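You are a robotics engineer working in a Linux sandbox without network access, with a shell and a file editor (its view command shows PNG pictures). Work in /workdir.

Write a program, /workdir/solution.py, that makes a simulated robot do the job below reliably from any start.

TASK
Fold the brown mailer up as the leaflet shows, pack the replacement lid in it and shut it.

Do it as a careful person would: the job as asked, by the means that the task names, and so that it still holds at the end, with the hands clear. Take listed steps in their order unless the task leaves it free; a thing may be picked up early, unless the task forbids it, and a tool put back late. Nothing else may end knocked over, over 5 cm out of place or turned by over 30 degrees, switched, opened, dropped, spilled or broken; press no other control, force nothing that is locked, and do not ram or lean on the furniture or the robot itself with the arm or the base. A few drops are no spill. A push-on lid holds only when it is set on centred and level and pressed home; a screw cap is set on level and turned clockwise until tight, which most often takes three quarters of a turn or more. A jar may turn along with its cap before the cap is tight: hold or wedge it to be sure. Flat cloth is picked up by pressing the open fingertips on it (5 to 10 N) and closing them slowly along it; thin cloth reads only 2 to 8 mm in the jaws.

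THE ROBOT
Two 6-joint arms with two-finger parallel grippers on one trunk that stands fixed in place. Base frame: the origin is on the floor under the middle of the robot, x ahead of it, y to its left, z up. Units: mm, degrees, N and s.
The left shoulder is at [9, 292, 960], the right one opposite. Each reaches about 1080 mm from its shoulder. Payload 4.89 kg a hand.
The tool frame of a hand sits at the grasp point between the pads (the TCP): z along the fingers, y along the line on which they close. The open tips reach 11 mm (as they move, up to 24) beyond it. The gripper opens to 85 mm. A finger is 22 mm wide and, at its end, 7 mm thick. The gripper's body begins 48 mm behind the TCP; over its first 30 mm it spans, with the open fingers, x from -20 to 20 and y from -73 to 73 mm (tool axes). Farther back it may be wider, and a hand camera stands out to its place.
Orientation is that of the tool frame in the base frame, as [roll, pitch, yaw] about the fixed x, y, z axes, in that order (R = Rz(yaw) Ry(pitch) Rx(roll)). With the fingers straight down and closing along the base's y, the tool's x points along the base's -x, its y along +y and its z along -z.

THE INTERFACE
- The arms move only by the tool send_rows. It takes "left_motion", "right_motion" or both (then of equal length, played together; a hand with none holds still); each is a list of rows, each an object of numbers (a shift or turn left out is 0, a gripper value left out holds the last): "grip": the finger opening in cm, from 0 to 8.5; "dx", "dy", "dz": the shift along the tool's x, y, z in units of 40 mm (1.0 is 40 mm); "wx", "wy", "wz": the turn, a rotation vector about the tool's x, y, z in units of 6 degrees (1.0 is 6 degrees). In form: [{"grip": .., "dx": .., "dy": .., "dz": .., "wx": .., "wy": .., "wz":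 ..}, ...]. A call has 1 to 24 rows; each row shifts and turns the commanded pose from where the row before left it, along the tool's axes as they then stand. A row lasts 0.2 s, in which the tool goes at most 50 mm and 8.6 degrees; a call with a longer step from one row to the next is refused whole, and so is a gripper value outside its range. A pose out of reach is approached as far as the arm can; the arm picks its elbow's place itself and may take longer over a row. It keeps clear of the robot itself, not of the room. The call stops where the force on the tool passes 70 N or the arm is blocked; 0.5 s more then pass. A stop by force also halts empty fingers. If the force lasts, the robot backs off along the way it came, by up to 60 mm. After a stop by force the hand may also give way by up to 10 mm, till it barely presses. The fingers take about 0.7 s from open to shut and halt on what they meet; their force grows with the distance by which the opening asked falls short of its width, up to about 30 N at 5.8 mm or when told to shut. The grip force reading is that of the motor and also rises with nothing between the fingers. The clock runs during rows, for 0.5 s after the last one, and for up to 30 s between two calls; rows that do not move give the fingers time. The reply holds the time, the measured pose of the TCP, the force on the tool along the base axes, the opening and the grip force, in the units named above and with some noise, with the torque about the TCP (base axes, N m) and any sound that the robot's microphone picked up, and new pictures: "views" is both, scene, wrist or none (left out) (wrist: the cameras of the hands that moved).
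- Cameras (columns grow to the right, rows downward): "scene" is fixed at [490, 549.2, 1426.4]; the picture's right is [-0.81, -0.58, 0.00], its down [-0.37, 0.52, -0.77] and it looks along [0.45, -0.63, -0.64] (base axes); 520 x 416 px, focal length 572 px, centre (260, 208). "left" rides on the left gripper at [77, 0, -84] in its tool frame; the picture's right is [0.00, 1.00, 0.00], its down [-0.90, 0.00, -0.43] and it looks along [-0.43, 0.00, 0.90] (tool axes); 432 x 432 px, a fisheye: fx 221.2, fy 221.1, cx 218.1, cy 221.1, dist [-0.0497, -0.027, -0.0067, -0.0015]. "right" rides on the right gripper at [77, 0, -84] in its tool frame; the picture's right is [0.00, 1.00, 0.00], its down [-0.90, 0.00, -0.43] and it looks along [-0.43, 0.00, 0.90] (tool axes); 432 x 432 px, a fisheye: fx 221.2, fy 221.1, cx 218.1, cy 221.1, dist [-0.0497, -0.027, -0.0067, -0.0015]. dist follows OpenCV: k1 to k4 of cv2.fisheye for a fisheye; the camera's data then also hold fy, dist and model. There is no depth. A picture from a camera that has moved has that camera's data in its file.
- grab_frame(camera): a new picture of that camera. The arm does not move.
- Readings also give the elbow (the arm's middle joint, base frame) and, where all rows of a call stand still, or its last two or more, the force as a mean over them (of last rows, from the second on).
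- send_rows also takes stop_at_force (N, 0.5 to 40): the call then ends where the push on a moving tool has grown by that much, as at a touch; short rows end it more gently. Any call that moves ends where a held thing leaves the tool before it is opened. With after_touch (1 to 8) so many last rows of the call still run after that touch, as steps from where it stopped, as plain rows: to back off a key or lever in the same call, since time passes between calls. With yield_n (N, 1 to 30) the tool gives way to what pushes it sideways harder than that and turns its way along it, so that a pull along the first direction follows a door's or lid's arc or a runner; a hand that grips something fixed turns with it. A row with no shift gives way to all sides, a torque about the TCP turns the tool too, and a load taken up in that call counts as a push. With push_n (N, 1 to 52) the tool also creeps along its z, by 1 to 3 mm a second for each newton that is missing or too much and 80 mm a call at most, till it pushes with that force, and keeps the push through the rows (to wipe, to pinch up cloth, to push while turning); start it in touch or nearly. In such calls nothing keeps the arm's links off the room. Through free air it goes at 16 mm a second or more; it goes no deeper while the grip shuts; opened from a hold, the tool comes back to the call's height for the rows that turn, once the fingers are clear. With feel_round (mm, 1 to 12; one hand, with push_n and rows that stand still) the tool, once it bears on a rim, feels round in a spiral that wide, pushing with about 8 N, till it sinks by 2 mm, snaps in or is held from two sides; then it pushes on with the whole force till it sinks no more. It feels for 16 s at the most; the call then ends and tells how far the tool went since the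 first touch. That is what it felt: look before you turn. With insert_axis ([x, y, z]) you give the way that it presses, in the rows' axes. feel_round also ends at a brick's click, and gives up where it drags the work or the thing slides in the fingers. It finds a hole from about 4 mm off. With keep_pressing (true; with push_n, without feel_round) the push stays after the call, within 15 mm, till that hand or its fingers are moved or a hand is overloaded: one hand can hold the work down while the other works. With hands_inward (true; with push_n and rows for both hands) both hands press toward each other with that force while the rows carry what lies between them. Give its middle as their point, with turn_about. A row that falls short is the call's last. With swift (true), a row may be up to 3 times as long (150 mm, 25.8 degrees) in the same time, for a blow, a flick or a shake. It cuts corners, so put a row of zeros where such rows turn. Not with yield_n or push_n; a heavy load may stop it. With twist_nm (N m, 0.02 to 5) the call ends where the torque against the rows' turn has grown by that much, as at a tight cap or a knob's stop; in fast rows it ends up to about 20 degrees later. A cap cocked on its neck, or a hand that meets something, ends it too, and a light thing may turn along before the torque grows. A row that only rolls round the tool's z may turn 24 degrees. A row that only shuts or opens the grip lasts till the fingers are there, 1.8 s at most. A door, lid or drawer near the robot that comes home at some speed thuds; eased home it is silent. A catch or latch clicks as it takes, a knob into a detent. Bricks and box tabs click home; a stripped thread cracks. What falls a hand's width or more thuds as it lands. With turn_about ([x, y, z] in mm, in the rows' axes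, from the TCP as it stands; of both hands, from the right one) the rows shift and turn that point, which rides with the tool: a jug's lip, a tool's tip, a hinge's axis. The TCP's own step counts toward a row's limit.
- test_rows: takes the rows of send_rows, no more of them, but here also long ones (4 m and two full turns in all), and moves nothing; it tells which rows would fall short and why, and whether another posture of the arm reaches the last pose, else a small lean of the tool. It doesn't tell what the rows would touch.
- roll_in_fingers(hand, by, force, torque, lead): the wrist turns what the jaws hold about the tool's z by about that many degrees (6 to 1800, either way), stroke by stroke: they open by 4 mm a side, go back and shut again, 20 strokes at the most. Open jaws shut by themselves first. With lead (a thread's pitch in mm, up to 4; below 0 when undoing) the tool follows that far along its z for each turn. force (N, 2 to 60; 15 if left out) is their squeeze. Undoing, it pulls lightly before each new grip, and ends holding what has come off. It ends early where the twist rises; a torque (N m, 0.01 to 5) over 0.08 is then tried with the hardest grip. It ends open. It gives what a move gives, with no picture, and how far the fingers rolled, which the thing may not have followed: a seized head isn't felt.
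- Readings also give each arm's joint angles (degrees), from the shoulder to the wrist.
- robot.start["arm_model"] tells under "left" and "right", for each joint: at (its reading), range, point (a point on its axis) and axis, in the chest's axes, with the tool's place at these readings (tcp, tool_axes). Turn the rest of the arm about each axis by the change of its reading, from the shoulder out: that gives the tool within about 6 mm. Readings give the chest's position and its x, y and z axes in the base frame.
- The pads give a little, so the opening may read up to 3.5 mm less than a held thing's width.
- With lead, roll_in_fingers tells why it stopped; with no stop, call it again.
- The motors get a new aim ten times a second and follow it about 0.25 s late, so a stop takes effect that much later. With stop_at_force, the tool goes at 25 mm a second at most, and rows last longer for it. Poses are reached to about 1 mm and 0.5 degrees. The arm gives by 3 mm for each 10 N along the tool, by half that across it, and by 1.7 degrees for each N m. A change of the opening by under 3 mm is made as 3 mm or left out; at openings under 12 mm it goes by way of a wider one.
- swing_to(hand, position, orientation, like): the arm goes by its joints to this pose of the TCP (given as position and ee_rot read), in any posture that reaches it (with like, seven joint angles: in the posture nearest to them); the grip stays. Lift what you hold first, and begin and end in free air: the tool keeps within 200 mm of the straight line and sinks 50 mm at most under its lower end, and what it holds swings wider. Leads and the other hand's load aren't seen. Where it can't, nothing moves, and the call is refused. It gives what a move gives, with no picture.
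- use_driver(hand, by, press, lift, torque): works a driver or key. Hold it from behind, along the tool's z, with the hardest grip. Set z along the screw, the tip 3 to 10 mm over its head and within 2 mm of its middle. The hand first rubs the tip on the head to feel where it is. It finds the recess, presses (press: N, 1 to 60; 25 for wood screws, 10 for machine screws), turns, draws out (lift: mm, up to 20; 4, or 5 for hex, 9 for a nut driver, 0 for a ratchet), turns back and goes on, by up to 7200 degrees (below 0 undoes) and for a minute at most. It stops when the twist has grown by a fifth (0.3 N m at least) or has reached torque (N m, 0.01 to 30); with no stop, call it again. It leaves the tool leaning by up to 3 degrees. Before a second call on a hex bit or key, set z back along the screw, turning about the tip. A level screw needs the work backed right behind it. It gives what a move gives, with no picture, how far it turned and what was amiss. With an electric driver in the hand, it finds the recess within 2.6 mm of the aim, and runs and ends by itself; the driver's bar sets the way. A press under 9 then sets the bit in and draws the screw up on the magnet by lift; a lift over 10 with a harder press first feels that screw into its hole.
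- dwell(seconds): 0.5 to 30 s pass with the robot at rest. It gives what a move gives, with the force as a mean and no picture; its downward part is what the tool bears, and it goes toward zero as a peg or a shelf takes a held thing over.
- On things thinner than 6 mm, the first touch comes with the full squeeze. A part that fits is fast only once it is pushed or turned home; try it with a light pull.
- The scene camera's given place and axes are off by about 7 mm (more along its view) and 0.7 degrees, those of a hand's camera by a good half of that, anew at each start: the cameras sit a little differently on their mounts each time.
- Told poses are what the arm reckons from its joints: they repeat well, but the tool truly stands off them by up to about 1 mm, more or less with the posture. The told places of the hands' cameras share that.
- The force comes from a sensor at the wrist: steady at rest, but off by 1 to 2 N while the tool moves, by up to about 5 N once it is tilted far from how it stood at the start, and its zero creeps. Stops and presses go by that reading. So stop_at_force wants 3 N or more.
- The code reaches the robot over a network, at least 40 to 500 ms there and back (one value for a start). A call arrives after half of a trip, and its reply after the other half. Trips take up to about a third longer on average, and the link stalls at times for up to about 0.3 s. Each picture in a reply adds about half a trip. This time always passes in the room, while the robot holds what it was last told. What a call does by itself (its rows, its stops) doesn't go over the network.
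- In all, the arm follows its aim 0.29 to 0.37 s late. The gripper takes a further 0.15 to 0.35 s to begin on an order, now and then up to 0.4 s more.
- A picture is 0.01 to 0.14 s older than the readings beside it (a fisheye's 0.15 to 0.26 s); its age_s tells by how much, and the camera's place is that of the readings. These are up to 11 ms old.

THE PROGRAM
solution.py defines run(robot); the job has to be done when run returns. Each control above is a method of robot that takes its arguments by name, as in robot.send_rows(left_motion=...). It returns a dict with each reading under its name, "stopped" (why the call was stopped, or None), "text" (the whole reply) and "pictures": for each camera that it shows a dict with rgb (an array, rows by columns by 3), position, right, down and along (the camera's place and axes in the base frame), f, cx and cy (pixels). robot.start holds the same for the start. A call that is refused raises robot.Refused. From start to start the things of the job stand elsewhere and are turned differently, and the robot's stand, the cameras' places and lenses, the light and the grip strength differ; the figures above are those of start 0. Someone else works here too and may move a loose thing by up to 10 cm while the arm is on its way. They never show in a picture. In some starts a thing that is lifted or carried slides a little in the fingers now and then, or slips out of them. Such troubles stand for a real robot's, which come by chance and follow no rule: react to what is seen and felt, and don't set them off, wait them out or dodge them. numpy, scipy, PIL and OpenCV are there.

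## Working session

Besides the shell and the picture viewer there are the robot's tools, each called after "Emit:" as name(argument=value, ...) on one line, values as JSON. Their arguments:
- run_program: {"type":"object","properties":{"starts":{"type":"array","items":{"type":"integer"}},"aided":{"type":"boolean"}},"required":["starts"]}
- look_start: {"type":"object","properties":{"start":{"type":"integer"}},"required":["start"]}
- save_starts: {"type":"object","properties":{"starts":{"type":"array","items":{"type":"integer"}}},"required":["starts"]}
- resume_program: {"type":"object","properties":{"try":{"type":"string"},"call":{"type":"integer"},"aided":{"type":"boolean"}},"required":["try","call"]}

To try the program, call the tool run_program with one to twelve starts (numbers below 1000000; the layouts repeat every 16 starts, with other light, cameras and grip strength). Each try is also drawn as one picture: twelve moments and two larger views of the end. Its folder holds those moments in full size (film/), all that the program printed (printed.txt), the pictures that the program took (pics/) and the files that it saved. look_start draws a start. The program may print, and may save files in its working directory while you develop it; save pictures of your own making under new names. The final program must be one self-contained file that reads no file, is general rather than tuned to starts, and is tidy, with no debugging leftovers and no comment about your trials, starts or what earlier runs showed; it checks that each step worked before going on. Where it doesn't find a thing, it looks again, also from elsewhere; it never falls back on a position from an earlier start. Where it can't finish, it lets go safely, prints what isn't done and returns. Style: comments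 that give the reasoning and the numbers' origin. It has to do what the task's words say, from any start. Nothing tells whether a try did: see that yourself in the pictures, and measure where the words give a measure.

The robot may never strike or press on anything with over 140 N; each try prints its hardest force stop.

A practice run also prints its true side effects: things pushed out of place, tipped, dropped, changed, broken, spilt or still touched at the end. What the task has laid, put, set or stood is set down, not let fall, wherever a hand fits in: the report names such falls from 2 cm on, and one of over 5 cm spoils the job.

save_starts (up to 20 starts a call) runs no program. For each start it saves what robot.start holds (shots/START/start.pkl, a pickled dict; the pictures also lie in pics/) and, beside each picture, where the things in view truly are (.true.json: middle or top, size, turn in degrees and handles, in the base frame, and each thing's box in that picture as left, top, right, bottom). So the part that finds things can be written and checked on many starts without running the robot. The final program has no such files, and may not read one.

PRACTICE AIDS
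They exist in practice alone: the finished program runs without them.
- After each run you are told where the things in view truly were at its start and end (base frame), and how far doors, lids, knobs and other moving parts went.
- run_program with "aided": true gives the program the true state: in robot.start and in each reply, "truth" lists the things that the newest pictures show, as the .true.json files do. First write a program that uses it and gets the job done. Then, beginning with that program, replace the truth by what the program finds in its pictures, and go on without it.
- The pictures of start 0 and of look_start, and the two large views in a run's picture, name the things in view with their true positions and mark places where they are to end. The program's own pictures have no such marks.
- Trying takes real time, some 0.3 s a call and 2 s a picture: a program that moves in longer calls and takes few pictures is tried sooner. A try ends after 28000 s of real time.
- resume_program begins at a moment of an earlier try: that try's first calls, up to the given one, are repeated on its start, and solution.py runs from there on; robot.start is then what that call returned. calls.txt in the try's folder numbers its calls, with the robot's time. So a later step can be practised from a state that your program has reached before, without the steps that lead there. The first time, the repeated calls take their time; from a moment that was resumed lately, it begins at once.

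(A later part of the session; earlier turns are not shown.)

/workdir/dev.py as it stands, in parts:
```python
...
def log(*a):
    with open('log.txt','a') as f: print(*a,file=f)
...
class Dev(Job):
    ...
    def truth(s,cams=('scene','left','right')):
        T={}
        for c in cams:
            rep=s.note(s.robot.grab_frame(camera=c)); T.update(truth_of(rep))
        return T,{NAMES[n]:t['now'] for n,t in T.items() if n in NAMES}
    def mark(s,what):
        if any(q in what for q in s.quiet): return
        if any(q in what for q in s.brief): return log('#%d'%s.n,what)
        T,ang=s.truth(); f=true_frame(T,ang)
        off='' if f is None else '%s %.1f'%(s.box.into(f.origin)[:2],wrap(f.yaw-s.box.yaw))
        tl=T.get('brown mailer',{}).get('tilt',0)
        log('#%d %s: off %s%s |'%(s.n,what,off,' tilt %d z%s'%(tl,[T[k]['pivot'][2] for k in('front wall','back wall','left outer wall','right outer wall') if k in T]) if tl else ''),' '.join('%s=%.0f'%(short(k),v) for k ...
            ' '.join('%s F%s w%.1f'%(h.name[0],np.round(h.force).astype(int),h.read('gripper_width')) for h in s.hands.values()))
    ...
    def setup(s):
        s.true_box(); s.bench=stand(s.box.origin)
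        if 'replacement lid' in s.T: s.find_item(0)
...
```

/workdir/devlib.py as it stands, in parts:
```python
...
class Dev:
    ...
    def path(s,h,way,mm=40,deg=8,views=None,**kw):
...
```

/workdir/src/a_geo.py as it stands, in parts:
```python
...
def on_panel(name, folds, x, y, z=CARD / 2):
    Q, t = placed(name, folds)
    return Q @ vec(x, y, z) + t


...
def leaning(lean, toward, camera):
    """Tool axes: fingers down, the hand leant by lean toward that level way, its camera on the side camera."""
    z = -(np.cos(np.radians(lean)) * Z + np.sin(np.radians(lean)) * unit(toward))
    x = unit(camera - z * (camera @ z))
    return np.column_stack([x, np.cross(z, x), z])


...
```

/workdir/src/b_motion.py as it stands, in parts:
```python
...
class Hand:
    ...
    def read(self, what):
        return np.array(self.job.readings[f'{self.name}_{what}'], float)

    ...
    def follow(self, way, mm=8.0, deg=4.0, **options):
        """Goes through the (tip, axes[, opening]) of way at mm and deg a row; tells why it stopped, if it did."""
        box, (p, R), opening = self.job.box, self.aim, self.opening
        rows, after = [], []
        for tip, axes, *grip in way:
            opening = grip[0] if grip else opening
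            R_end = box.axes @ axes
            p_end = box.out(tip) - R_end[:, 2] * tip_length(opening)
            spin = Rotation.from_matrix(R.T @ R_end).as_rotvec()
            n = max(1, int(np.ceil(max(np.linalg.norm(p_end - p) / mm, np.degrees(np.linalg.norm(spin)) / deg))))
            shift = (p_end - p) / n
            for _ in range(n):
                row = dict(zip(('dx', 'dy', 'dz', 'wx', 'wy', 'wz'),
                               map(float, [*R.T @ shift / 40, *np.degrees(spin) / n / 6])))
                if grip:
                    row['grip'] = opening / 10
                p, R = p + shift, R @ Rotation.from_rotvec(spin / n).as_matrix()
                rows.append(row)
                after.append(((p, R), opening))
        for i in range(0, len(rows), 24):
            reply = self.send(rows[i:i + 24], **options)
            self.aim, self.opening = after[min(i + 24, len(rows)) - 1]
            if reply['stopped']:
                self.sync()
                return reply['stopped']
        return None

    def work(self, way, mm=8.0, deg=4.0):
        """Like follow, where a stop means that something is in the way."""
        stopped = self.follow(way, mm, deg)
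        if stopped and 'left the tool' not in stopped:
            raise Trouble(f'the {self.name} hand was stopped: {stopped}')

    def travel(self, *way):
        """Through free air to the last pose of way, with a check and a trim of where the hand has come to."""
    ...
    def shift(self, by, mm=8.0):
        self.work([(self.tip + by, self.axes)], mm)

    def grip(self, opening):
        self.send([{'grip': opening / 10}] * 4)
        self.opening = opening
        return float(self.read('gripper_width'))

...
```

Emit:
resume_program(try="029_start3", call=464, aided=true)

```text
start 3: the program ran to its end; ended at 700 s after 74 calls; force stops 0; side effects: post box is still touched; post box left front ear is still touched; picture: runs/033_start3/film.png
truly, at the start (base frame, mm): brown mailer middle [598.0, 566.0, 741.0], turned 8.0 degrees; replacement lid middle [691.0, 350.0, 756.0], turned 157.0 degrees; brown mailer inside top [597.0, 570.0, 743.0], turned 8.0 degrees; brown mailer left wall top middle [444.0, 544.0, 741.0], turned to 0.0 degrees (shut 90.0, open 0.0); brown mailer left outer wall middle [476.0, 549.0, 741.0], turned to -0.0 degrees (shut 90.0, open 0.0); brown mailer left inner wall middle [413.0, 540.0, 741.0], turned to 0.0 degrees (shut 90.0, open 0.0); brown mailer left back ear middle [472.0, 633.0, 741.0], turned to 0.0 degrees (shut 90.0, open 0.0); brown mailer left front ear middle [496.0, 467.0, 741.0], turned to -0.0 degrees (shut 90.0, open 0.0); brown mailer back wall middle [586.0, 651.0, 741.0], turned to -0.0 degrees (shut 90.0, open 0.0); brown mailer left lid wing middle [471.0, 720.0, 741.0], turned to 0.0 degrees (shut 90.0, open 0.0); brown mailer front wall middle [610.0, 482.0, 741.0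], turned to 0.0 degrees (shut 90.0, open 0.0); brown mailer lid middle [574.0, 734.0, 741.0], turned to -0.0 degrees (shut 90.0, open 0.0); brown mailer right outer wall middle [719.0, 584.0, 741.0], turned to -0.0 degrees (shut 90.0, open 0.0); brown mailer right back ear middle [699.0, 666.0, 741.0], turned to 0.0 degrees (shut 90.0, open 0.0); brown mailer tuck flap middle [562.0, 814.0, 741.0], turned to -0.0 degrees (shut 90.0, open 0.0); brown mailer right front ear middle [723.0, 499.0, 741.0], turned to -0.0 degrees (shut 90.0, open 0.0)
truly, at the end (base frame, mm): brown mailer middle [580.0, 369.0, 741.0], turned -39.0 degrees; brown mailer inside top [583.0, 372.0, 743.0], turned -39.0 degrees; brown mailer right inner wall middle [658.0, 305.0, 804.0], turned to 51.9 degrees (shut 90.0, open 0.0); brown mailer left back ear middle [530.0, 455.0, 771.0], turned to 81.0 degrees (shut 90.0, open 0.0); brown mailer left front ear middle [488.0, 402.0, 770.0], turned to 83.6 degrees (shut 90.0, open 0.0); brown mailer left outer wall middle [492.0, 441.0, 762.0], turned to 44.5 degrees (shut 90.0, open 0.0); brown mailer back wall middle [618.0, 414.0, 771.0], turned to 85.0 degrees (shut 90.0, open 0.0); brown mailer right lid wing middle [708.0, 362.0, 853.0], turned to 2.8 degrees (shut 90.0, open 0.0); brown mailer front wall middle [544.0, 324.0, 770.0], turned to 87.6 degrees (shut 90.0, open 0.0); brown mailer right front ear middle [630.0, 286.0, 770.0], turned to 86.8 degrees (shut 90.0, open 0.0); brown mailer right back ear middle [674.0, 336.0, 771.0], turned to 82.8 degrees (shut 90.0, open 0.0); brown mailer right outer wall middle [666.0, 298.0, 764.0], turned to 51.6 degrees (shut 90.0, open 0.0); brown mailer left wall top middle [474.0, 456.0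, 785.0], turned to -0.1 degrees (shut 90.0, open 0.0); brown mailer lid middle [629.0, 428.0, 852.0], turned to -11.3 degrees (shut 90.0, open 0.0); brown mailer left inner wall middle [457.0, 470.0, 807.0], turned to -0.0 degrees (shut 90.0, open 0.0); brown mailer left lid wing middle [549.0, 494.0, 853.0], turned to 1.0 degrees (shut 90.0, open 0.0)
truly, parts that move: brown mailer left wall top turns from 90 (shut) to 0 (open) degrees: 0 at the start, -0.1 to 0 on the way, -0.1 at the end; brown mailer left outer wall turns from 90 (shut) to 0 (open) degrees: -0 at the start, -0 to 49.4 on the way, 44.5 at the end; brown mailer left inner wall turns from 90 (shut) to 0 (open) degrees: 0 at the start, 0 to 0 on the way, -0 at the end; brown mailer left back ear turns from 90 (shut) to 0 (open) degrees: 0 at the start, 0 to 81.7 on the way, 81 at the end; brown mailer left front ear turns from 90 (shut) to 0 (open) degrees: -0 at the start, -0 to 86.6 on the way, 83.6 at the end; brown mailer back wall turns from 90 (shut) to 0 (open) degrees: -0 at the start, -0 to 85 on the way, 85 at the end; brown mailer left lid wing turns from 90 (shut) to 0 (open) degrees: 0 at the start, 0 to 1.1 on the way, 1 at the end; brown mailer front wall turns from 90 (shut) to 0 (open) degrees: 0 at the start, 0 to 87.6 on the way, 87.6 at the end
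```

```bash
cd /workdir && ./lastlog 260 | sed -e 's/Lbe=[0-9]* Lfe=[0-9]* Lo=[0-9]*//'
```

```text
/workdir/runs/033_start3/
#9 start [76.5 -0.8 54. ]: off [0.2 0. ] 0.0 |  Rbe=90 Rfe=90 Ri=26 Ro=90 Rt=61 Rw=3 back=82 front=87 lid=-11 | l F[ 0 -1  4] w46.8 r F[ 1  1 31] w0.0
#13 w46 [75.   0.7 46.1]: off [-0.1 -0. ] 0.2 |  Rbe=90 Rfe=90 Ri=31 Ro=90 Rt=70 Rw=3 back=82 flap=3 front=87 lid=-11 | l F[1 0 4] w46.4 r F[ 1  1 31] w0.0
#17 w41 [75.7 -0.2 36.9]: off [-0.1 -0. ] 0.1 |  Rfe=90 Ri=38 Ro=90 Rt=83 Rw=3 back=84 flap=3 front=87 lid=-11 | l F[ 0 -1  4] w39.6 r F[ 1  1 31] w0.0
#21 w34 [78.9  0.3 28.3]: off [0.1 0. ] 0.2 |  Rfe=90 Ri=49 Ro=90 Rt=91 Rw=3 back=84 front=87 lid=-11 | l F[-1 -1  3] w34.1 r F[ 1  1 31] w0.0
#25 w27 [82.6  0.3 23.3]: off [ 0.1 -0.1] 0.2 |  Rfe=90 Ri=61 Ro=89 Rt=93 Rw=3 back=85 front=87 lid=-11 | l F[-2  0  2] w27.6 r F[ 1  0 31] w0.0
#29 x72.0 [85.8  0.1 22.2]: off [ 0.  -0.1] 0.3 |  Rfe=89 Ri=65 Ro=89 Rt=94 Rw=3 back=85 front=87 lid=-11 | l F[-2  0  2] w27.6 r F[ 1  0 31] w0.0
#33 x76.0 [88.3  0.5 23.2]: off [ 0.2 -0.1] 0.4 |  Rfe=89 Ri=68 Ro=89 Rt=94 Rw=3 back=85 front=87 lid=-11 | l F[-7  1  0] w28.3 r F[ 2  0 31] w0.0
#37 x80.0 [89.4  0.5 23.5]: off [ 0.5 -0.2] 0.4 |  Rfe=89 Ri=68 Ro=89 Rt=94 Rw=3 back=85 front=87 lid=-11 | l F[-14   1   2] w29.6 r F[ 3  0 31] w0.0
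#41 x83.0 [92.2  0.3 23.4]: off [ 1.5 -0.4] 0.6 |  Rfe=89 Ri=75 Ro=89 Rt=89 Rw=3 back=85 front=87 lid=-11 | l F[-15   0   4] w30.4 r F[ 4  0 32] w0.0
#45 x85.0 [93.6  0.5 23.8]: off [ 1.8 -0.3] 0.4 |  Rfe=89 Ri=81 Ro=89 Rt=85 Rw=3 back=85 front=87 lid=-11 | l F[-17   0   4] w30.4 r F[ 4  0 31] w0.0
#49 x86.5 [95.2  0.4 23.9]: off [ 2.1 -0.1] 0.4 |  Rfe=89 Ri=86 Ro=89 Rt=82 Rw=3 back=85 front=87 lid=-11 | l F[-17   1   4] w30.8 r F[ 5  0 32] w0.0
#53 x88.0 [95.8  0.7 23.7]: off [ 2.3 -0.1] 0.5 |  Rfe=89 Ri=87 Ro=89 Rt=81 Rw=3 back=85 front=88 lid=-11 | l F[-19  -2   6] w31.2 r F[ 5  0 31] w0.0
#57 x88.0 [96.2  0.8 23.8]: off [ 2.7 -0.2] 0.7 |  Rfe=89 Ri=88 Ro=89 Rt=80 Rw=3 back=85 front=88 lid=-11 | l F[-18  -1   9] w30.8 r F[ 6  0 31] w0.0
#61 x88.0 [96.5  0.8 23.8]: off [ 2.8 -0.3] 0.7 |  Rfe=89 Ri=88 Ro=89 Rt=80 Rw=3 back=85 front=88 lid=-11 | l F[-18  -2  13] w31.2 r F[ 6  0 31] w0.0
#65 x88.0 [96.8  1.  22.5]: off [ 2.8 -0.4] 0.8 |  Rfe=89 Ri=89 Ro=89 Rt=80 Rw=3 back=85 front=88 lid=-11 | l F[-19  -2  16] w31.2 r F[ 6  0 31] w0.0
#69 x88.0 [96.4  1.2 20.4]: off [ 2.7 -0.4] 0.6 |  Rfe=89 Ri=89 Ro=89 Rt=79 Rw=3 back=85 front=88 lid=-11 | l F[-18  -2  16] w31.2 r F[ 6  0 31] w0.0
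#74 free: off [ 2.7 -0.3] 0.8 |  Rbe=83 Rfe=87 Ri=52 Ro=52 Rt=55 Rw=3 back=85 front=88 lid=-11 | l F[0 0 0] w27.2 r F[ 6  0 31] w0.0
```

```bash
cd /workdir && cat > solution.py <<'E'
import sys,time
sys.path.insert(0,'/workdir')
from dev import *
def run(robot):
    j=Dev(robot); j.setup(); hand=j.hands[-1]; hand.opening=24; side=1
    def pose(x, z, lean, at, width):
            across = vec(np.cos(np.radians(lean)), 0, -np.sin(np.radians(lean)))
            return (vec(x, 0, z) - at * width / 2 * across) * [side, 1, 1], leaning(lean, side * X, -Y)
    try:
        j.mark('start %s'%hand.true_tip)
        for x,z,lean in ((75,24,3),(79,24,0),(83,24,-2),(85,24,-2),(86.5,24,-2),(88,24,-2),(88,22,-2),(88,20,-2),(88,18,-2),(88,16,-2),(88,14,-2)):
            hand.work([pose(x,z,lean,-1,24)]*2,3,2); j.mark('x%.1f %s'%(x,hand.true_tip))
        hand.shift(-10*X); hand.shift(70*Z); j.mark('free')
    except Trouble as e: log('TROUBLE',e); j.mark('trouble')
E
```

```text
(no output)
```

Emit:
resume_program(try="029_start3", call=480, aided=true)

```text
start 3: the program ran to its end; ended at 700 s after 58 calls; force stops 0; side effects: post box is still touched; post box left front ear is still touched; picture: runs/034_start3/film.png
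truly, at the start (base frame, mm): brown mailer middle [598.0, 566.0, 741.0], turned 8.0 degrees; replacement lid middle [691.0, 350.0, 756.0], turned 157.0 degrees; brown mailer inside top [597.0, 570.0, 743.0], turned 8.0 degrees; brown mailer left wall top middle [444.0, 544.0, 741.0], turned to 0.0 degrees (shut 90.0, open 0.0); brown mailer left outer wall middle [476.0, 549.0, 741.0], turned to -0.0 degrees (shut 90.0, open 0.0); brown mailer left inner wall middle [413.0, 540.0, 741.0], turned to 0.0 degrees (shut 90.0, open 0.0); brown mailer left back ear middle [472.0, 633.0, 741.0], turned to 0.0 degrees (shut 90.0, open 0.0); brown mailer left front ear middle [496.0, 467.0, 741.0], turned to -0.0 degrees (shut 90.0, open 0.0); brown mailer back wall middle [586.0, 651.0, 741.0], turned to -0.0 degrees (shut 90.0, open 0.0); brown mailer left lid wing middle [471.0, 720.0, 741.0], turned to 0.0 degrees (shut 90.0, open 0.0); brown mailer front wall middle [610.0, 482.0, 741.0], turned to 0.0 degrees (shut 90.0, open 0.0); brown mailer lid middle [574.0, 734.0, 741.0], turned to -0.0 degrees (shut 90.0, open 0.0); brown mailer right outer wall middle [719.0, 584.0, 741.0], turned to -0.0 degrees (shut 90.0, open 0.0); brown mailer right back ear middle [699.0, 666.0, 741.0], turned to 0.0 degrees (shut 90.0, open 0.0); brown mailer tuck flap middle [562.0, 814.0, 741.0], turned to -0.0 degrees (shut 90.0, open 0.0); brown mailer right front ear middle [723.0, 499.0, 741.0], turned to -0.0 degrees (shut 90.0, open 0.0)
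truly, at the end (base frame, mm): brown mailer middle [579.0, 370.0, 741.0], turned -39.0 degrees; brown mailer inside top [581.0, 373.0, 743.0], turned -39.0 degrees; brown mailer right inner wall middle [658.0, 305.0, 804.0], turned to 65.4 degrees (shut 90.0, open 0.0); brown mailer left back ear middle [528.0, 458.0, 772.0], turned to 79.6 degrees (shut 90.0, open 0.0); brown mailer left front ear middle [486.0, 403.0, 770.0], turned to 84.1 degrees (shut 90.0, open 0.0); brown mailer left outer wall middle [491.0, 442.0, 763.0], turned to 47.2 degrees (shut 90.0, open 0.0); brown mailer back wall middle [617.0, 417.0, 770.0], turned to 82.7 degrees (shut 90.0, open 0.0); brown mailer front wall middle [542.0, 326.0, 770.0], turned to 87.5 degrees (shut 90.0, open 0.0); brown mailer right lid wing middle [710.0, 367.0, 852.0], turned to 2.8 degrees (shut 90.0, open 0.0); brown mailer right back ear middle [674.0, 338.0, 772.0], turned to 81.0 degrees (shut 90.0, open 0.0); brown mailer right front ear middle [628.0, 287.0, 770.0], turned to 86.8 degrees (shut 90.0, open 0.0); brown mailer right outer wall middle [665.0, 299.0, 764.0], turned to 51.6 degrees (shut 90.0, open 0.0); brown mailer left wall top middle [474.0, 456.0, 787.0], turned to -0.1 degrees (shut 90.0, open 0.0); brown mailer left inner wall middle [458.0, 470.0, 810.0], turned to -0.0 degrees (shut 90.0, open 0.0); brown mailer lid middle [630.0, 433.0, 851.0], turned to -11.3 degrees (shut 90.0, open 0.0); brown mailer left lid wing middle [551.0, 499.0, 852.0], turned to 1.0 degrees (shut 90.0, open 0.0)
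truly, parts that move: brown mailer left wall top turns from 90 (shut) to 0 (open) degrees: 0 at the start, -0.1 to 0 on the way, -0.1 at the end; brown mailer left outer wall turns from 90 (shut) to 0 (open) degrees: -0 at the start, -0 to 49.4 on the way, 47.2 at the end; brown mailer left inner wall turns from 90 (shut) to 0 (open) degrees: 0 at the start, 0 to 0 on the way, -0 at the end; brown mailer left back ear turns from 90 (shut) to 0 (open) degrees: 0 at the start, 0 to 79.6 on the way, 79.6 at the end; brown mailer left front ear turns from 90 (shut) to 0 (open) degrees: -0 at the start, -0 to 86.6 on the way, 84.1 at the end; brown mailer back wall turns from 90 (shut) to 0 (open) degrees: -0 at the start, -0 to 82.7 on the way, 82.7 at the end; brown mailer left lid wing turns from 90 (shut) to 0 (open) degrees: 0 at the start, 0 to 1 on the way, 1 at the end; brown mailer front wall turns from 90 (shut) to 0 (open) degrees: 0 at the start, 0 to 87.5 on the way, 87.5 at the end
```

```bash
cd /workdir && ./lastlog 260 | sed -e 's/Lbe=[0-9]* Lfe=[0-9]* Lo=[0-9]*//'
```

```text
/workdir/runs/034_start3/
#9 start [84.2 -1.2 22.7]: off [0. 0.] 0.0 |  Rfe=89 Ri=88 Ro=88 Rt=73 Rw=3 back=83 front=87 lid=-11 | l F[-2  0  0] w24.8 r F[ 2  0 31] w0.0
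#13 x75.0 [86.7 -0.4 23.1]: off [ 0.1 -0.1] 0.1 |  Rfe=89 Ri=91 Ro=89 Rt=73 Rw=3 back=83 front=87 lid=-11 | l F[-1  0  2] w24.8 r F[ 2  0 31] w0.0
#17 x79.0 [90.7 -0.3 24. ]: off [ 0.2 -0.1] 0.1 |  Rfe=89 Ri=96 Ro=89 Rt=72 Rw=3 back=83 front=87 lid=-11 | l F[-2  1  0] w24.8 r F[ 1  0 31] w0.0
#21 x83.0 [93.8  0.1 23.9]: off [ 0.2 -0.1] 0.1 |  Rbe=89 Rfe=89 Ri=101 Ro=89 Rt=72 Rw=3 back=83 front=87 lid=-11 | l F[-4  0  1] w25.2 r F[ 1  0 31] w0.0
#25 x85.0 [94.9  0.2 24.1]: off [ 0.3 -0.2] 0.1 |  Rbe=89 Rfe=90 Ri=104 Ro=90 Rt=71 Rw=3 back=83 front=87 lid=-11 | l F[-6  1  0] w25.6 r F[ 2 -1 31] w0.0
#29 x86.5 [97.1  0.3 24.3]: off [ 0.2 -0.2] 0.2 |  Rbe=90 Rfe=90 Ri=108 Ro=90 Rt=70 Rw=3 back=83 front=87 lid=-11 | l F[-6  0  2] w25.6 r F[ 2  0 31] w0.0
#33 x88.0 [98.6  0.5 24.4]: off [ 0.3 -0.1] 0.1 |  Rbe=90 Rfe=90 Ri=111 Ro=90 Rt=69 Rw=3 back=83 front=87 lid=-11 | l F[-6  0  2] w25.6 r F[ 2  0 31] w0.0
#37 x88.0 [98.8  0.5 24.2]: off [ 0.4 -0.1] 0.1 |  Rbe=90 Rfe=90 Ri=110 Ro=90 Rt=70 Rw=3 back=83 front=87 lid=-11 | l F[-7  0  4] w25.6 r F[ 2  1 31] w0.0
#41 x88.0 [98.5  0.2 21.3]: off [0.6 0. ] 0.2 |  Rbe=90 Rfe=90 Ri=110 Ro=90 Rt=70 Rw=3 back=83 front=87 lid=-11 | l F[-5  1  3] w25.2 r F[ 2  0 31] w0.0
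#45 x88.0 [98.5  0.5 19.3]: off [0.8 0.1] 0.3 |  Rbe=90 Rfe=90 Ri=110 Ro=90 Rt=70 Rw=3 back=83 front=87 lid=-11 | l F[-6 -1  3] w25.6 r F[ 2  0 31] w0.0
#49 x88.0 [98.9  0.3 16.5]: off [0.8 0.1] 0.3 |  Rbe=90 Rfe=90 Ri=110 Ro=90 Rt=70 Rw=3 back=83 front=87 lid=-11 | l F[-5 -1  3] w25.6 r F[ 2  0 32] w0.0
#53 x88.0 [98.7  0.  14.4]: off [0.8 0.1] 0.3 |  Rbe=90 Rfe=90 Ri=110 Ro=90 Rt=70 Rw=3 back=83 front=87 lid=-11 | l F[-5  1  2] w25.2 r F[ 3  0 31] w0.0
#58 free: off [0.8 0. ] 0.4 |  Rbe=81 Rfe=87 Ri=65 Ro=52 Rt=42 Rw=3 back=83 front=88 lid=-11 | l F[0 0 0] w24.4 r F[ 2  0 32] w0.0
```

```bash
cd /workdir && cat > solution.py <<'E'
import sys,time
sys.path.insert(0,'/workdir')
from dev import *
def run(robot):
    j=Dev(robot); j.setup(); hand=j.hands[-1]; hand.opening=30; side=1
    def m(w):
        T,ang=j.truth(); log(j.n,w,hand.true_tip,[ang.get((k,1)) for k in('outer','top','inner')],ang.get('back'),ang.get('front'),hand.force)
    try:
        R=leaning(-3,X,-Y)
        hand.travel((vec(70,0,90),R,0),(vec(72,0,14),R))
        for x in (75,76,77,78,79,80,81,82):
            hand.work([(vec(x,0,14),R)]*2); m(x)
        hand.travel((vec(70,0,14),R),(vec(70,0,75),R),(vec(89,0,70),R))
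        for z in (64,62,60,58,56,54,52):
            hand.work([(vec(89,0,z),R)]*2); m(z)
        hand.shift(50*Z); m('free')
    except Trouble as e: log('TROUBLE',e); j.mark('trouble')
E
```

```text
(no output)
```

Emit:
resume_program(try="031_start3", call=510, aided=true)

```text
start 3: the program ran to its end; ended at 697 s after 7 calls; force stops 1, the hardest at 70 N; side effects: post box is still touched; post box left front ear is still touched; picture: runs/035_start3/film.png
truly, at the start (base frame, mm): brown mailer middle [598.0, 566.0, 741.0], turned 8.0 degrees; replacement lid middle [691.0, 350.0, 756.0], turned 157.0 degrees; brown mailer inside top [597.0, 570.0, 743.0], turned 8.0 degrees; brown mailer left wall top middle [444.0, 544.0, 741.0], turned to 0.0 degrees (shut 90.0, open 0.0); brown mailer left outer wall middle [476.0, 549.0, 741.0], turned to -0.0 degrees (shut 90.0, open 0.0); brown mailer left inner wall middle [413.0, 540.0, 741.0], turned to 0.0 degrees (shut 90.0, open 0.0); brown mailer left back ear middle [472.0, 633.0, 741.0], turned to 0.0 degrees (shut 90.0, open 0.0); brown mailer left front ear middle [496.0, 467.0, 741.0], turned to -0.0 degrees (shut 90.0, open 0.0); brown mailer back wall middle [586.0, 651.0, 741.0], turned to -0.0 degrees (shut 90.0, open 0.0); brown mailer left lid wing middle [471.0, 720.0, 741.0], turned to 0.0 degrees (shut 90.0, open 0.0); brown mailer front wall middle [610.0, 482.0, 741.0], turned to 0.0 degrees (shut 90.0, open 0.0); brown mailer lid middle [574.0, 734.0, 741.0], turned to -0.0 degrees (shut 90.0, open 0.0); brown mailer right outer wall middle [719.0, 584.0, 741.0], turned to -0.0 degrees (shut 90.0, open 0.0); brown mailer right back ear middle [699.0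, 666.0, 741.0], turned to 0.0 degrees (shut 90.0, open 0.0); brown mailer tuck flap middle [562.0, 814.0, 741.0], turned to -0.0 degrees (shut 90.0, open 0.0); brown mailer right front ear middle [723.0, 499.0, 741.0], turned to -0.0 degrees (shut 90.0, open 0.0)
truly, at the end (base frame, mm): brown mailer middle [581.0, 368.0, 741.0], turned -39.0 degrees; replacement lid middle [920.0, 339.0, 756.0], turned 163.0 degrees; brown mailer inside top [584.0, 371.0, 743.0], turned -39.0 degrees; brown mailer right inner wall middle [648.0, 314.0, 773.0], turned to 108.8 degrees (shut 90.0, open 0.0); brown mailer right wall top middle [651.0, 311.0, 801.0], turned to 69.5 degrees (shut 90.0, open 0.0); brown mailer right outer wall middle [654.0, 309.0, 771.0], turned to 89.8 degrees (shut 90.0, open 0.0); brown mailer right front ear middle [631.0, 286.0, 770.0], turned to 89.5 degrees (shut 90.0, open 0.0); brown mailer left back ear middle [530.0, 454.0, 771.0], turned to 80.2 degrees (shut 90.0, open 0.0); brown mailer left front ear middle [488.0, 401.0, 770.0], turned to 82.8 degrees (shut 90.0, open 0.0); brown mailer left outer wall middle [492.0, 441.0, 761.0], turned to 41.3 degrees (shut 90.0, open 0.0); brown mailer back wall middle [619.0, 414.0, 771.0], turned to 85.1 degrees (shut 90.0, open 0.0); brown mailer front wall middle [545.0, 323.0, 770.0], turned to 87.5 degrees (shut 90.0, open 0.0); brown mailer left wall top middle [473.0, 456.0, 782.0], turned to -0.1 degrees (shut 90.0, open 0.0); brown mailer right lid wing middle [710.0, 362.0, 853.0], turned to 2.8 degrees (shut 90.0, open 0.0); brown mailer lid middle [630.0, 428.0, 852.0], turned to -11.5 degrees (shut 90.0, open 0.0); brown mailer left inner wall middle [454.0, 471.0, 803.0], turned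 to -0.0 degrees (shut 90.0, open 0.0)
truly, parts that move: brown mailer left wall top turns from 90 (shut) to 0 (open) degrees: 0 at the start, -0.1 to 0 on the way, -0.1 at the end; brown mailer left outer wall turns from 90 (shut) to 0 (open) degrees: -0 at the start, -0 to 47.2 on the way, 41.3 at the end; brown mailer left inner wall turns from 90 (shut) to 0 (open) degrees: 0 at the start, 0 to 0 on the way, -0 at the end; brown mailer left back ear turns from 90 (shut) to 0 (open) degrees: 0 at the start, 0 to 81.8 on the way, 80.2 at the end; brown mailer left front ear turns from 90 (shut) to 0 (open) degrees: -0 at the start, -0 to 84.4 on the way, 82.8 at the end; brown mailer back wall turns from 90 (shut) to 0 (open) degrees: -0 at the start, -0 to 85.1 on the way, 85.1 at the end; brown mailer left lid wing turns from 90 (shut) to 0 (open) degrees: 0 at the start, 0 to 1 on the way, 1 at the end; brown mailer front wall turns from 90 (shut) to 0 (open) degrees: 0 at the start, 0 to 87.5 on the way, 87.5 at the end
```

```bash
cd /workdir && ./lastlog 260
```

```text
/workdir/runs/035_start3/
   STOP stopped in row 4 (left hand): the force on the tool passed its limit at 70 N (the readings are from after the stop); the
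TROUBLE the left hand was stopped: stopped in row 4 (left hand): the force on the tool passed its limit at 70 N (the readings are from after the stop); the commanded pose is now the measured one
#7 trouble: off [ 3.3 -0.1] 0.3 | Lbe=80 Lfe=83 Lo=41 Rfe=90 Ri=109 Ro=90 Rt=70 Rw=3 back=85 flap=3 front=88 lid=-12 | l F[-3  0  4] w9.2 r F[ 2 -1  0] w0.0
```

```bash
cd /workdir && python3 - <<'E'
s=open('src/b_motion.py').read()
s=s.replace('''        for tip, axes, *grip in way:
            opening = grip[0] if grip else opening
''','''        for tip, axes, *grip in way:
            least = 1 + int(abs(grip[0] - opening) ** 0.5 * 0.7) if grip else 1  # rows that the fingers need
            opening = grip[0] if grip else opening
''').replace("n = max(1, int(np.ceil(max(np.linalg.norm(p_end - p) / mm","n = max(least, int(np.ceil(max(np.linalg.norm(p_end - p) / mm")
open('src/b_motion.py','w').write(s)
E
sed -i 's/hand.travel((vec(70,0,90),R,0),(vec(72,0,14),R))/hand.travel((vec(70,0,90),R,0)); hand.travel((vec(72,0,14),R))/' solution.py
```

```text
(no output)
```

Emit:
resume_program(try="031_start3", call=510, aided=true)

```text
start 3: the program ran to its end; ended at 698 s after 8 calls; force stops 1, the hardest at 70 N; side effects: post box is still touched; post box left front ear is still touched; picture: runs/036_start3/film.png
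truly, at the start (base frame, mm): brown mailer middle [598.0, 566.0, 741.0], turned 8.0 degrees; replacement lid middle [691.0, 350.0, 756.0], turned 157.0 degrees; brown mailer inside top [597.0, 570.0, 743.0], turned 8.0 degrees; brown mailer left wall top middle [444.0, 544.0, 741.0], turned to 0.0 degrees (shut 90.0, open 0.0); brown mailer left outer wall middle [476.0, 549.0, 741.0], turned to -0.0 degrees (shut 90.0, open 0.0); brown mailer left inner wall middle [413.0, 540.0, 741.0], turned to 0.0 degrees (shut 90.0, open 0.0); brown mailer left back ear middle [472.0, 633.0, 741.0], turned to 0.0 degrees (shut 90.0, open 0.0); brown mailer left front ear middle [496.0, 467.0, 741.0], turned to -0.0 degrees (shut 90.0, open 0.0); brown mailer back wall middle [586.0, 651.0, 741.0], turned to -0.0 degrees (shut 90.0, open 0.0); brown mailer left lid wing middle [471.0, 720.0, 741.0], turned to 0.0 degrees (shut 90.0, open 0.0); brown mailer front wall middle [610.0, 482.0, 741.0], turned to 0.0 degrees (shut 90.0, open 0.0); brown mailer lid middle [574.0, 734.0, 741.0], turned to -0.0 degrees (shut 90.0, open 0.0); brown mailer right outer wall middle [719.0, 584.0, 741.0], turned to -0.0 degrees (shut 90.0, open 0.0); brown mailer right back ear middle [699.0, 666.0, 741.0], turned to 0.0 degrees (shut 90.0, open 0.0); brown mailer tuck flap middle [562.0, 814.0, 741.0], turned to -0.0 degrees (shut 90.0, open 0.0); brown mailer right front ear middle [723.0, 499.0, 741.0], turned to -0.0 degrees (shut 90.0, open 0.0)
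truly, at the end (base frame, mm): brown mailer middle [582.0, 367.0, 742.0], turned -39.0 degrees; replacement lid middle [920.0, 339.0, 756.0], turned 163.0 degrees; brown mailer inside top [584.0, 371.0, 743.0], turned -39.0 degrees; brown mailer right inner wall middle [649.0, 313.0, 773.0], turned to 108.7 degrees (shut 90.0, open 0.0); brown mailer right wall top middle [652.0, 311.0, 801.0], turned to 69.6 degrees (shut 90.0, open 0.0); brown mailer right outer wall middle [654.0, 309.0, 771.0], turned to 89.8 degrees (shut 90.0, open 0.0); brown mailer right front ear middle [631.0, 285.0, 770.0], turned to 89.5 degrees (shut 90.0, open 0.0); brown mailer left back ear middle [530.0, 454.0, 771.0], turned to 79.4 degrees (shut 90.0, open 0.0); brown mailer left front ear middle [488.0, 400.0, 770.0], turned to 82.3 degrees (shut 90.0, open 0.0); brown mailer left outer wall middle [491.0, 440.0, 760.0], turned to 38.8 degrees (shut 90.0, open 0.0); brown mailer back wall middle [619.0, 413.0, 771.0], turned to 85.1 degrees (shut 90.0, open 0.0); brown mailer front wall middle [545.0, 323.0, 770.0], turned to 87.5 degrees (shut 90.0, open 0.0); brown mailer left wall top middle [472.0, 456.0, 780.0], turned to -0.1 degrees (shut 90.0, open 0.0); brown mailer right lid wing middle [710.0, 362.0, 853.0], turned to 2.8 degrees (shut 90.0, open 0.0); brown mailer lid middle [630.0, 427.0, 852.0], turned to -11.4 degrees (shut 90.0, open 0.0); brown mailer left inner wall middle [453.0, 472.0, 800.0], turned to -0.0 degrees (shut 90.0, open 0.0)
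truly, parts that move: brown mailer left wall top turns from 90 (shut) to 0 (open) degrees: 0 at the start, -0.1 to 0 on the way, -0.1 at the end; brown mailer left outer wall turns from 90 (shut) to 0 (open) degrees: -0 at the start, -0 to 47.2 on the way, 38.8 at the end; brown mailer left inner wall turns from 90 (shut) to 0 (open) degrees: 0 at the start, 0 to 0 on the way, -0 at the end; brown mailer left back ear turns from 90 (shut) to 0 (open) degrees: 0 at the start, 0 to 81.8 on the way, 79.4 at the end; brown mailer left front ear turns from 90 (shut) to 0 (open) degrees: -0 at the start, -0 to 84.4 on the way, 82.3 at the end; brown mailer back wall turns from 90 (shut) to 0 (open) degrees: -0 at the start, -0 to 85.1 on the way, 85.1 at the end; brown mailer left lid wing turns from 90 (shut) to 0 (open) degrees: 0 at the start, 0 to 1 on the way, 1 at the end; brown mailer front wall turns from 90 (shut) to 0 (open) degrees: 0 at the start, 0 to 87.5 on the way, 87.5 at the end
```

```bash
cd /workdir && ./lastlog 260
```

```text
/workdir/runs/036_start3/
   STOP stopped in row 3 (left hand): the force on the tool passed its limit at 70 N (the readings are from after the stop); the
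TROUBLE the left hand was stopped: stopped in row 3 (left hand): the force on the tool passed its limit at 70 N (the readings are from after the stop); the commanded pose is now the measured one
#8 trouble: off [ 4.  -0.8] 0.4 | Lbe=79 Lfe=82 Lo=39 Rbe=90 Rfe=90 Ri=109 Ro=90 Rt=70 Rw=3 back=85 front=88 lid=-11 | l F[-7 -1  6] w4.4 r F[ 6 -1  2] w0.0
```

```bash
cd /workdir && sed -i 's/R=leaning(-3,X,-Y)/R=leaning(-15,X,-X)/; s/hand.travel((vec(70,0,90),R,0)); hand.travel((vec(72,0,14),R))/hand.travel((vec(60,0,120),R,0)); hand.travel((vec(55,0,70),R),(vec(68,0,14),R))/; s/(75,76,77,78,79,80,81,82)/(71,72,73,74,75,76,77,78)/; s/hand.travel((vec(70,0,14),R),(vec(70,0,75),R),(vec(89,0,70),R))/hand.travel((vec(65,0,14),R),(vec(55,0,75),R)); R=leaning(0,X,-X); hand.travel((vec(89,0,72),R))/' solution.py; cat solution.py
```

```text
import sys,time
sys.path.insert(0,'/workdir')
from dev import *
def run(robot):
    j=Dev(robot); j.setup(); hand=j.hands[-1]; hand.opening=30; side=1
    def m(w):
        T,ang=j.truth(); log(j.n,w,hand.true_tip,[ang.get((k,1)) for k in('outer','top','inner')],ang.get('back'),ang.get('front'),hand.force)
    try:
        R=leaning(-15,X,-X)
        hand.travel((vec(60,0,120),R,0)); hand.travel((vec(55,0,70),R),(vec(68,0,14),R))
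        for x in (71,72,73,74,75,76,77,78):
            hand.work([(vec(x,0,14),R)]*2); m(x)
        hand.travel((vec(65,0,14),R),(vec(55,0,75),R)); R=leaning(0,X,-X); hand.travel((vec(89,0,72),R))
        for z in (64,62,60,58,56,54,52):
            hand.work([(vec(89,0,z),R)]*2); m(z)
        hand.shift(50*Z); m('free')
    except Trouble as e: log('TROUBLE',e); j.mark('trouble')
```

Emit:
resume_program(try="031_start3", call=510, aided=true)

```text
start 3: the program ran to its end; ended at 702 s after 11 calls; force stops 0; side effects: post box is still touched; post box left front ear is still touched; picture: runs/037_start3/film.png
truly, at the start (base frame, mm): brown mailer middle [598.0, 566.0, 741.0], turned 8.0 degrees; replacement lid middle [691.0, 350.0, 756.0], turned 157.0 degrees; brown mailer inside top [597.0, 570.0, 743.0], turned 8.0 degrees; brown mailer left wall top middle [444.0, 544.0, 741.0], turned to 0.0 degrees (shut 90.0, open 0.0); brown mailer left outer wall middle [476.0, 549.0, 741.0], turned to -0.0 degrees (shut 90.0, open 0.0); brown mailer left inner wall middle [413.0, 540.0, 741.0], turned to 0.0 degrees (shut 90.0, open 0.0); brown mailer left back ear middle [472.0, 633.0, 741.0], turned to 0.0 degrees (shut 90.0, open 0.0); brown mailer left front ear middle [496.0, 467.0, 741.0], turned to -0.0 degrees (shut 90.0, open 0.0); brown mailer back wall middle [586.0, 651.0, 741.0], turned to -0.0 degrees (shut 90.0, open 0.0); brown mailer left lid wing middle [471.0, 720.0, 741.0], turned to 0.0 degrees (shut 90.0, open 0.0); brown mailer front wall middle [610.0, 482.0, 741.0], turned to 0.0 degrees (shut 90.0, open 0.0); brown mailer lid middle [574.0, 734.0, 741.0], turned to -0.0 degrees (shut 90.0, open 0.0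); brown mailer right outer wall middle [719.0, 584.0, 741.0], turned to -0.0 degrees (shut 90.0, open 0.0); brown mailer right back ear middle [699.0, 666.0, 741.0], turned to 0.0 degrees (shut 90.0, open 0.0); brown mailer tuck flap middle [562.0, 814.0, 741.0], turned to -0.0 degrees (shut 90.0, open 0.0); brown mailer right front ear middle [723.0, 499.0, 741.0], turned to -0.0 degrees (shut 90.0, open 0.0)
truly, at the end (base frame, mm): brown mailer middle [579.0, 370.0, 741.0], turned -39.0 degrees; brown mailer inside top [581.0, 373.0, 743.0], turned -39.0 degrees; brown mailer right inner wall middle [646.0, 316.0, 773.0], turned to 108.7 degrees (shut 90.0, open 0.0); brown mailer right outer wall middle [651.0, 312.0, 771.0], turned to 89.8 degrees (shut 90.0, open 0.0); brown mailer right back ear middle [670.0, 340.0, 771.0], turned to 89.5 degrees (shut 90.0, open 0.0); brown mailer right front ear middle [628.0, 288.0, 770.0], turned to 89.5 degrees (shut 90.0, open 0.0); brown mailer left back ear middle [527.0, 456.0, 771.0], turned to 81.2 degrees (shut 90.0, open 0.0); brown mailer left front ear middle [486.0, 403.0, 770.0], turned to 83.8 degrees (shut 90.0, open 0.0); brown mailer left outer wall middle [490.0, 442.0, 762.0], turned to 44.9 degrees (shut 90.0, open 0.0); brown mailer back wall middle [616.0, 416.0, 771.0], turned to 85.1 degrees (shut 90.0, open 0.0); brown mailer front wall middle [542.0, 325.0, 770.0], turned to 87.7 degrees (shut 90.0, open 0.0); brown mailer left wall top middle [472.0, 456.0, 785.0], turned to -0.1 degrees (shut 90.0, open 0.0); brown mailer right lid wing middle [706.0, 365.0, 853.0], turned to 2.8 degrees (shut 90.0, open 0.0); brown mailer lid middle [627.0, 430.0, 852.0], turned to -11.3 degrees (shut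 90.0, open 0.0); brown mailer left inner wall middle [454.0, 470.0, 807.0], turned to -0.0 degrees (shut 90.0, open 0.0); brown mailer left lid wing middle [546.0, 495.0, 853.0], turned to 1.0 degrees (shut 90.0, open 0.0)
truly, parts that move: brown mailer left wall top turns from 90 (shut) to 0 (open) degrees: 0 at the start, -0.1 to 0 on the way, -0.1 at the end; brown mailer left outer wall turns from 90 (shut) to 0 (open) degrees: -0 at the start, -0 to 47.2 on the way, 44.9 at the end; brown mailer left inner wall turns from 90 (shut) to 0 (open) degrees: 0 at the start, 0 to 0 on the way, -0 at the end; brown mailer left back ear turns from 90 (shut) to 0 (open) degrees: 0 at the start, 0 to 81.8 on the way, 81.2 at the end; brown mailer left front ear turns from 90 (shut) to 0 (open) degrees: -0 at the start, -0 to 84.4 on the way, 83.8 at the end; brown mailer back wall turns from 90 (shut) to 0 (open) degrees: -0 at the start, -0 to 85.1 on the way, 85.1 at the end; brown mailer left lid wing turns from 90 (shut) to 0 (open) degrees: 0 at the start, 0 to 1 on the way, 1 at the end; brown mailer front wall turns from 90 (shut) to 0 (open) degrees: 0 at the start, 0 to 87.7 on the way, 87.7 at the end
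```

```bash
cd /workdir && ./lastlog 260
```

```text
/workdir/runs/037_start3/
   TEXT left hand out of reach, approached as far as the arm can: row 4 (row 4: the arm would meet the other arm; short by 11.0 mm and 0.0 degrees)
   TEXT left hand out of reach, approached as far as the arm can: row 1 (row 1: the arm would meet the other arm; short by 12.0 mm and 2.0 degrees)
   TEXT left hand out of reach, approached as far as the arm can: row 1 (row 1: the arm would meet the other arm; short by 12.0 mm and 2.0 degrees)
   TEXT left hand out of reach, approached as far as the arm can: row 1 (row 1: the arm would meet the other arm; short by 12.0 mm and 2.0 degrees)
TROUBLE the left hand cannot reach its place
#11 trouble: off [-0.4 -0.2] 0.5 | Lbe=81 Lfe=84 Lo=45 Rbe=90 Rfe=90 Ri=109 Ro=90 Rt=70 Rw=3 back=85 flap=3 front=88 lid=-11 | l F[ 0 10  6] w0.0 r F[ 2 -4 32] w0.0
```

```bash
cd /workdir && cat > solution.py <<'E'
import sys,time
sys.path.insert(0,'/workdir')
from dev import *
def run(robot):
    j=Dev(robot); j.setup(); hand=j.hands[-1]; hand.opening=30; side=1
    def m(w):
        T,ang=j.truth(); log(j.n,w,hand.true_tip,[ang.get((k,1)) for k in('outer','top','inner')],ang.get('back'),ang.get('front'),hand.force)
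    try:
        R=leaning(10,X,-Y)
        hand.travel((vec(95,0,100),R,0)); hand.travel((vec(89,0,72),R))
        for z in (64,62,60,58,56,54,52,50):
            hand.work([(vec(89,0,z),R)]*2); m(z)
        hand.shift(50*Z); m('free')
    except Trouble as e: log('TROUBLE',e); j.mark('trouble')
E
```

```text
(no output)
```

Emit:
resume_program(try="031_start3", call=510, aided=true)

```text
start 3: the program ran to its end; ended at 716 s after 46 calls; force stops 0; side effects: post box is still touched; post box left front ear is still touched; picture: runs/038_start3/film.png
truly, at the start (base frame, mm): brown mailer middle [598.0, 566.0, 741.0], turned 8.0 degrees; replacement lid middle [691.0, 350.0, 756.0], turned 157.0 degrees; brown mailer inside top [597.0, 570.0, 743.0], turned 8.0 degrees; brown mailer left wall top middle [444.0, 544.0, 741.0], turned to 0.0 degrees (shut 90.0, open 0.0); brown mailer left outer wall middle [476.0, 549.0, 741.0], turned to -0.0 degrees (shut 90.0, open 0.0); brown mailer left inner wall middle [413.0, 540.0, 741.0], turned to 0.0 degrees (shut 90.0, open 0.0); brown mailer left back ear middle [472.0, 633.0, 741.0], turned to 0.0 degrees (shut 90.0, open 0.0); brown mailer left front ear middle [496.0, 467.0, 741.0], turned to -0.0 degrees (shut 90.0, open 0.0); brown mailer back wall middle [586.0, 651.0, 741.0], turned to -0.0 degrees (shut 90.0, open 0.0); brown mailer left lid wing middle [471.0, 720.0, 741.0], turned to 0.0 degrees (shut 90.0, open 0.0); brown mailer front wall middle [610.0, 482.0, 741.0], turned to 0.0 degrees (shut 90.0, open 0.0); brown mailer lid middle [574.0, 734.0, 741.0], turned to -0.0 degrees (shut 90.0, open 0.0); brown mailer right outer wall middle [719.0, 584.0, 741.0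], turned to -0.0 degrees (shut 90.0, open 0.0); brown mailer right back ear middle [699.0, 666.0, 741.0], turned to 0.0 degrees (shut 90.0, open 0.0); brown mailer tuck flap middle [562.0, 814.0, 741.0], turned to -0.0 degrees (shut 90.0, open 0.0); brown mailer right front ear middle [723.0, 499.0, 741.0], turned to -0.0 degrees (shut 90.0, open 0.0)
truly, at the end (base frame, mm): brown mailer middle [579.0, 370.0, 741.0], turned -39.0 degrees; replacement lid middle [920.0, 339.0, 756.0], turned 163.0 degrees; brown mailer inside top [581.0, 373.0, 743.0], turned -39.0 degrees; brown mailer left back ear middle [528.0, 456.0, 771.0], turned to 81.1 degrees (shut 90.0, open 0.0); brown mailer left front ear middle [486.0, 403.0, 770.0], turned to 83.5 degrees (shut 90.0, open 0.0); brown mailer right inner wall middle [656.0, 307.0, 799.0], turned to 64.0 degrees (shut 90.0, open 0.0); brown mailer left outer wall middle [490.0, 442.0, 762.0], turned to 44.4 degrees (shut 90.0, open 0.0); brown mailer back wall middle [616.0, 416.0, 771.0], turned to 85.1 degrees (shut 90.0, open 0.0); brown mailer right lid wing middle [707.0, 364.0, 853.0], turned to 2.8 degrees (shut 90.0, open 0.0); brown mailer front wall middle [543.0, 325.0, 770.0], turned to 87.6 degrees (shut 90.0, open 0.0); brown mailer right wall top middle [679.0, 289.0, 790.0], turned to 52.9 degrees (shut 90.0, open 0.0); brown mailer left wall top middle [472.0, 457.0, 784.0], turned to -0.1 degrees (shut 90.0, open 0.0); brown mailer right back ear middle [673.0, 338.0, 771.0], turned to 82.9 degrees (shut 90.0, open 0.0); brown mailer right front ear middle [629.0, 287.0, 770.0], turned to 86.8 degrees (shut 90.0, open 0.0); brown mailer right outer wall middle [665.0, 300.0, 764.0], turned to 51.6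 degrees (shut 90.0, open 0.0); brown mailer lid middle [627.0, 430.0, 852.0], turned to -11.3 degrees (shut 90.0, open 0.0)
truly, parts that move: brown mailer left wall top turns from 90 (shut) to 0 (open) degrees: 0 at the start, -0.1 to 0 on the way, -0.1 at the end; brown mailer left outer wall turns from 90 (shut) to 0 (open) degrees: -0 at the start, -0 to 47.2 on the way, 44.4 at the end; brown mailer left inner wall turns from 90 (shut) to 0 (open) degrees: 0 at the start, 0 to 0 on the way, -0 at the end; brown mailer left back ear turns from 90 (shut) to 0 (open) degrees: 0 at the start, 0 to 81.8 on the way, 81.1 at the end; brown mailer left front ear turns from 90 (shut) to 0 (open) degrees: -0 at the start, -0 to 84.4 on the way, 83.5 at the end; brown mailer back wall turns from 90 (shut) to 0 (open) degrees: -0 at the start, -0 to 85.1 on the way, 85.1 at the end; brown mailer left lid wing turns from 90 (shut) to 0 (open) degrees: 0 at the start, 0 to 1 on the way, 1 at the end; brown mailer front wall turns from 90 (shut) to 0 (open) degrees: 0 at the start, 0 to 87.6 on the way, 87.6 at the end
```

```bash
cd /workdir && ./lastlog 260
```

```text
/workdir/runs/038_start3/
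14 64 [89.2 -0.  63.7] [89.8, 69.5, 108.7] 85.1 87.5 [-0.  -0.3  0.9]
18 62 [89.1 -0.6 62.4] [89.8, 69.5, 108.7] 85.1 87.5 [ 0.3 -0.2  1.4]
22 60 [89.3 -0.6 62. ] [89.8, 69.6, 108.6] 85.1 87.5 [-0.1  0.3  5.6]
26 58 [89.6 -0.3 61.9] [89.8, 69.6, 108.5] 85.1 87.5 [ 0.1 -2.1 10.7]
30 56 [89.8 -0.1 61.8] [89.8, 69.7, 108.4] 85.1 87.5 [-0.2 -2.4 13. ]
34 54 [89.8 -0.1 61.7] [89.8, 69.7, 108.4] 85.1 87.5 [ 0.4 -2.5 17.5]
38 52 [90.   0.  61.6] [89.7, 69.8, 108.3] 85.1 87.6 [-1.6 -0.8 22. ]
42 50 [90.3  0.2 61.4] [89.7, 69.9, 108.2] 85.1 87.6 [-1.4 -3.5 26.7]
46 free [88.5 -0.1 99.3] [51.6, 52.9, 64.0] 85.1 87.6 [0.1 0.1 0.1]
```

```bash
cd /workdir && cat > solution.py <<'E'
import sys,time
sys.path.insert(0,'/workdir')
from dev import *
def run(robot):
    j=Dev(robot); j.setup(); hand=j.hands[-1]; hand.opening=24; side=1
    def m(w):
        T,ang=j.truth(); log(j.n,w,hand.true_tip,[ang.get((k,1)) for k in('outer','top','inner','front ear','back ear')],ang.get('back'),ang.get('front'),hand.force,'tab %.2f %.2f'%tuple(on_panel(('inner',1),ang,217.3,0)[::2]))
    def pose(x, z, lean, at, width):
            across = vec(np.cos(np.radians(lean)), 0, -np.sin(np.radians(lean)))
            return (vec(x, 0, z) - at * width / 2 * across) * [side, 1, 1], leaning(lean, side * X, -Y)
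    try:
        for x,z,lean in ((75,24,3),(79,24,0),(83,24,-2),(85,24,-2),(86,23,-2),(87,22,-2),(88,21,-2),(89,20,-2),(90,19,-2),(91,18,-2),(92,17,-2),(93,15,-2),(93,13,-2),(93,11,-2),(91,9,-2),(89,7,-2)):
            hand.work([pose(x,z,lean,-1,24)]*2,3,2); m(x)
        hand.shift(-10*X); hand.shift(70*Z); j.mark('free')
    except Trouble as e: log('TROUBLE',e); j.mark('trouble')
E
```

```text
(no output)
```

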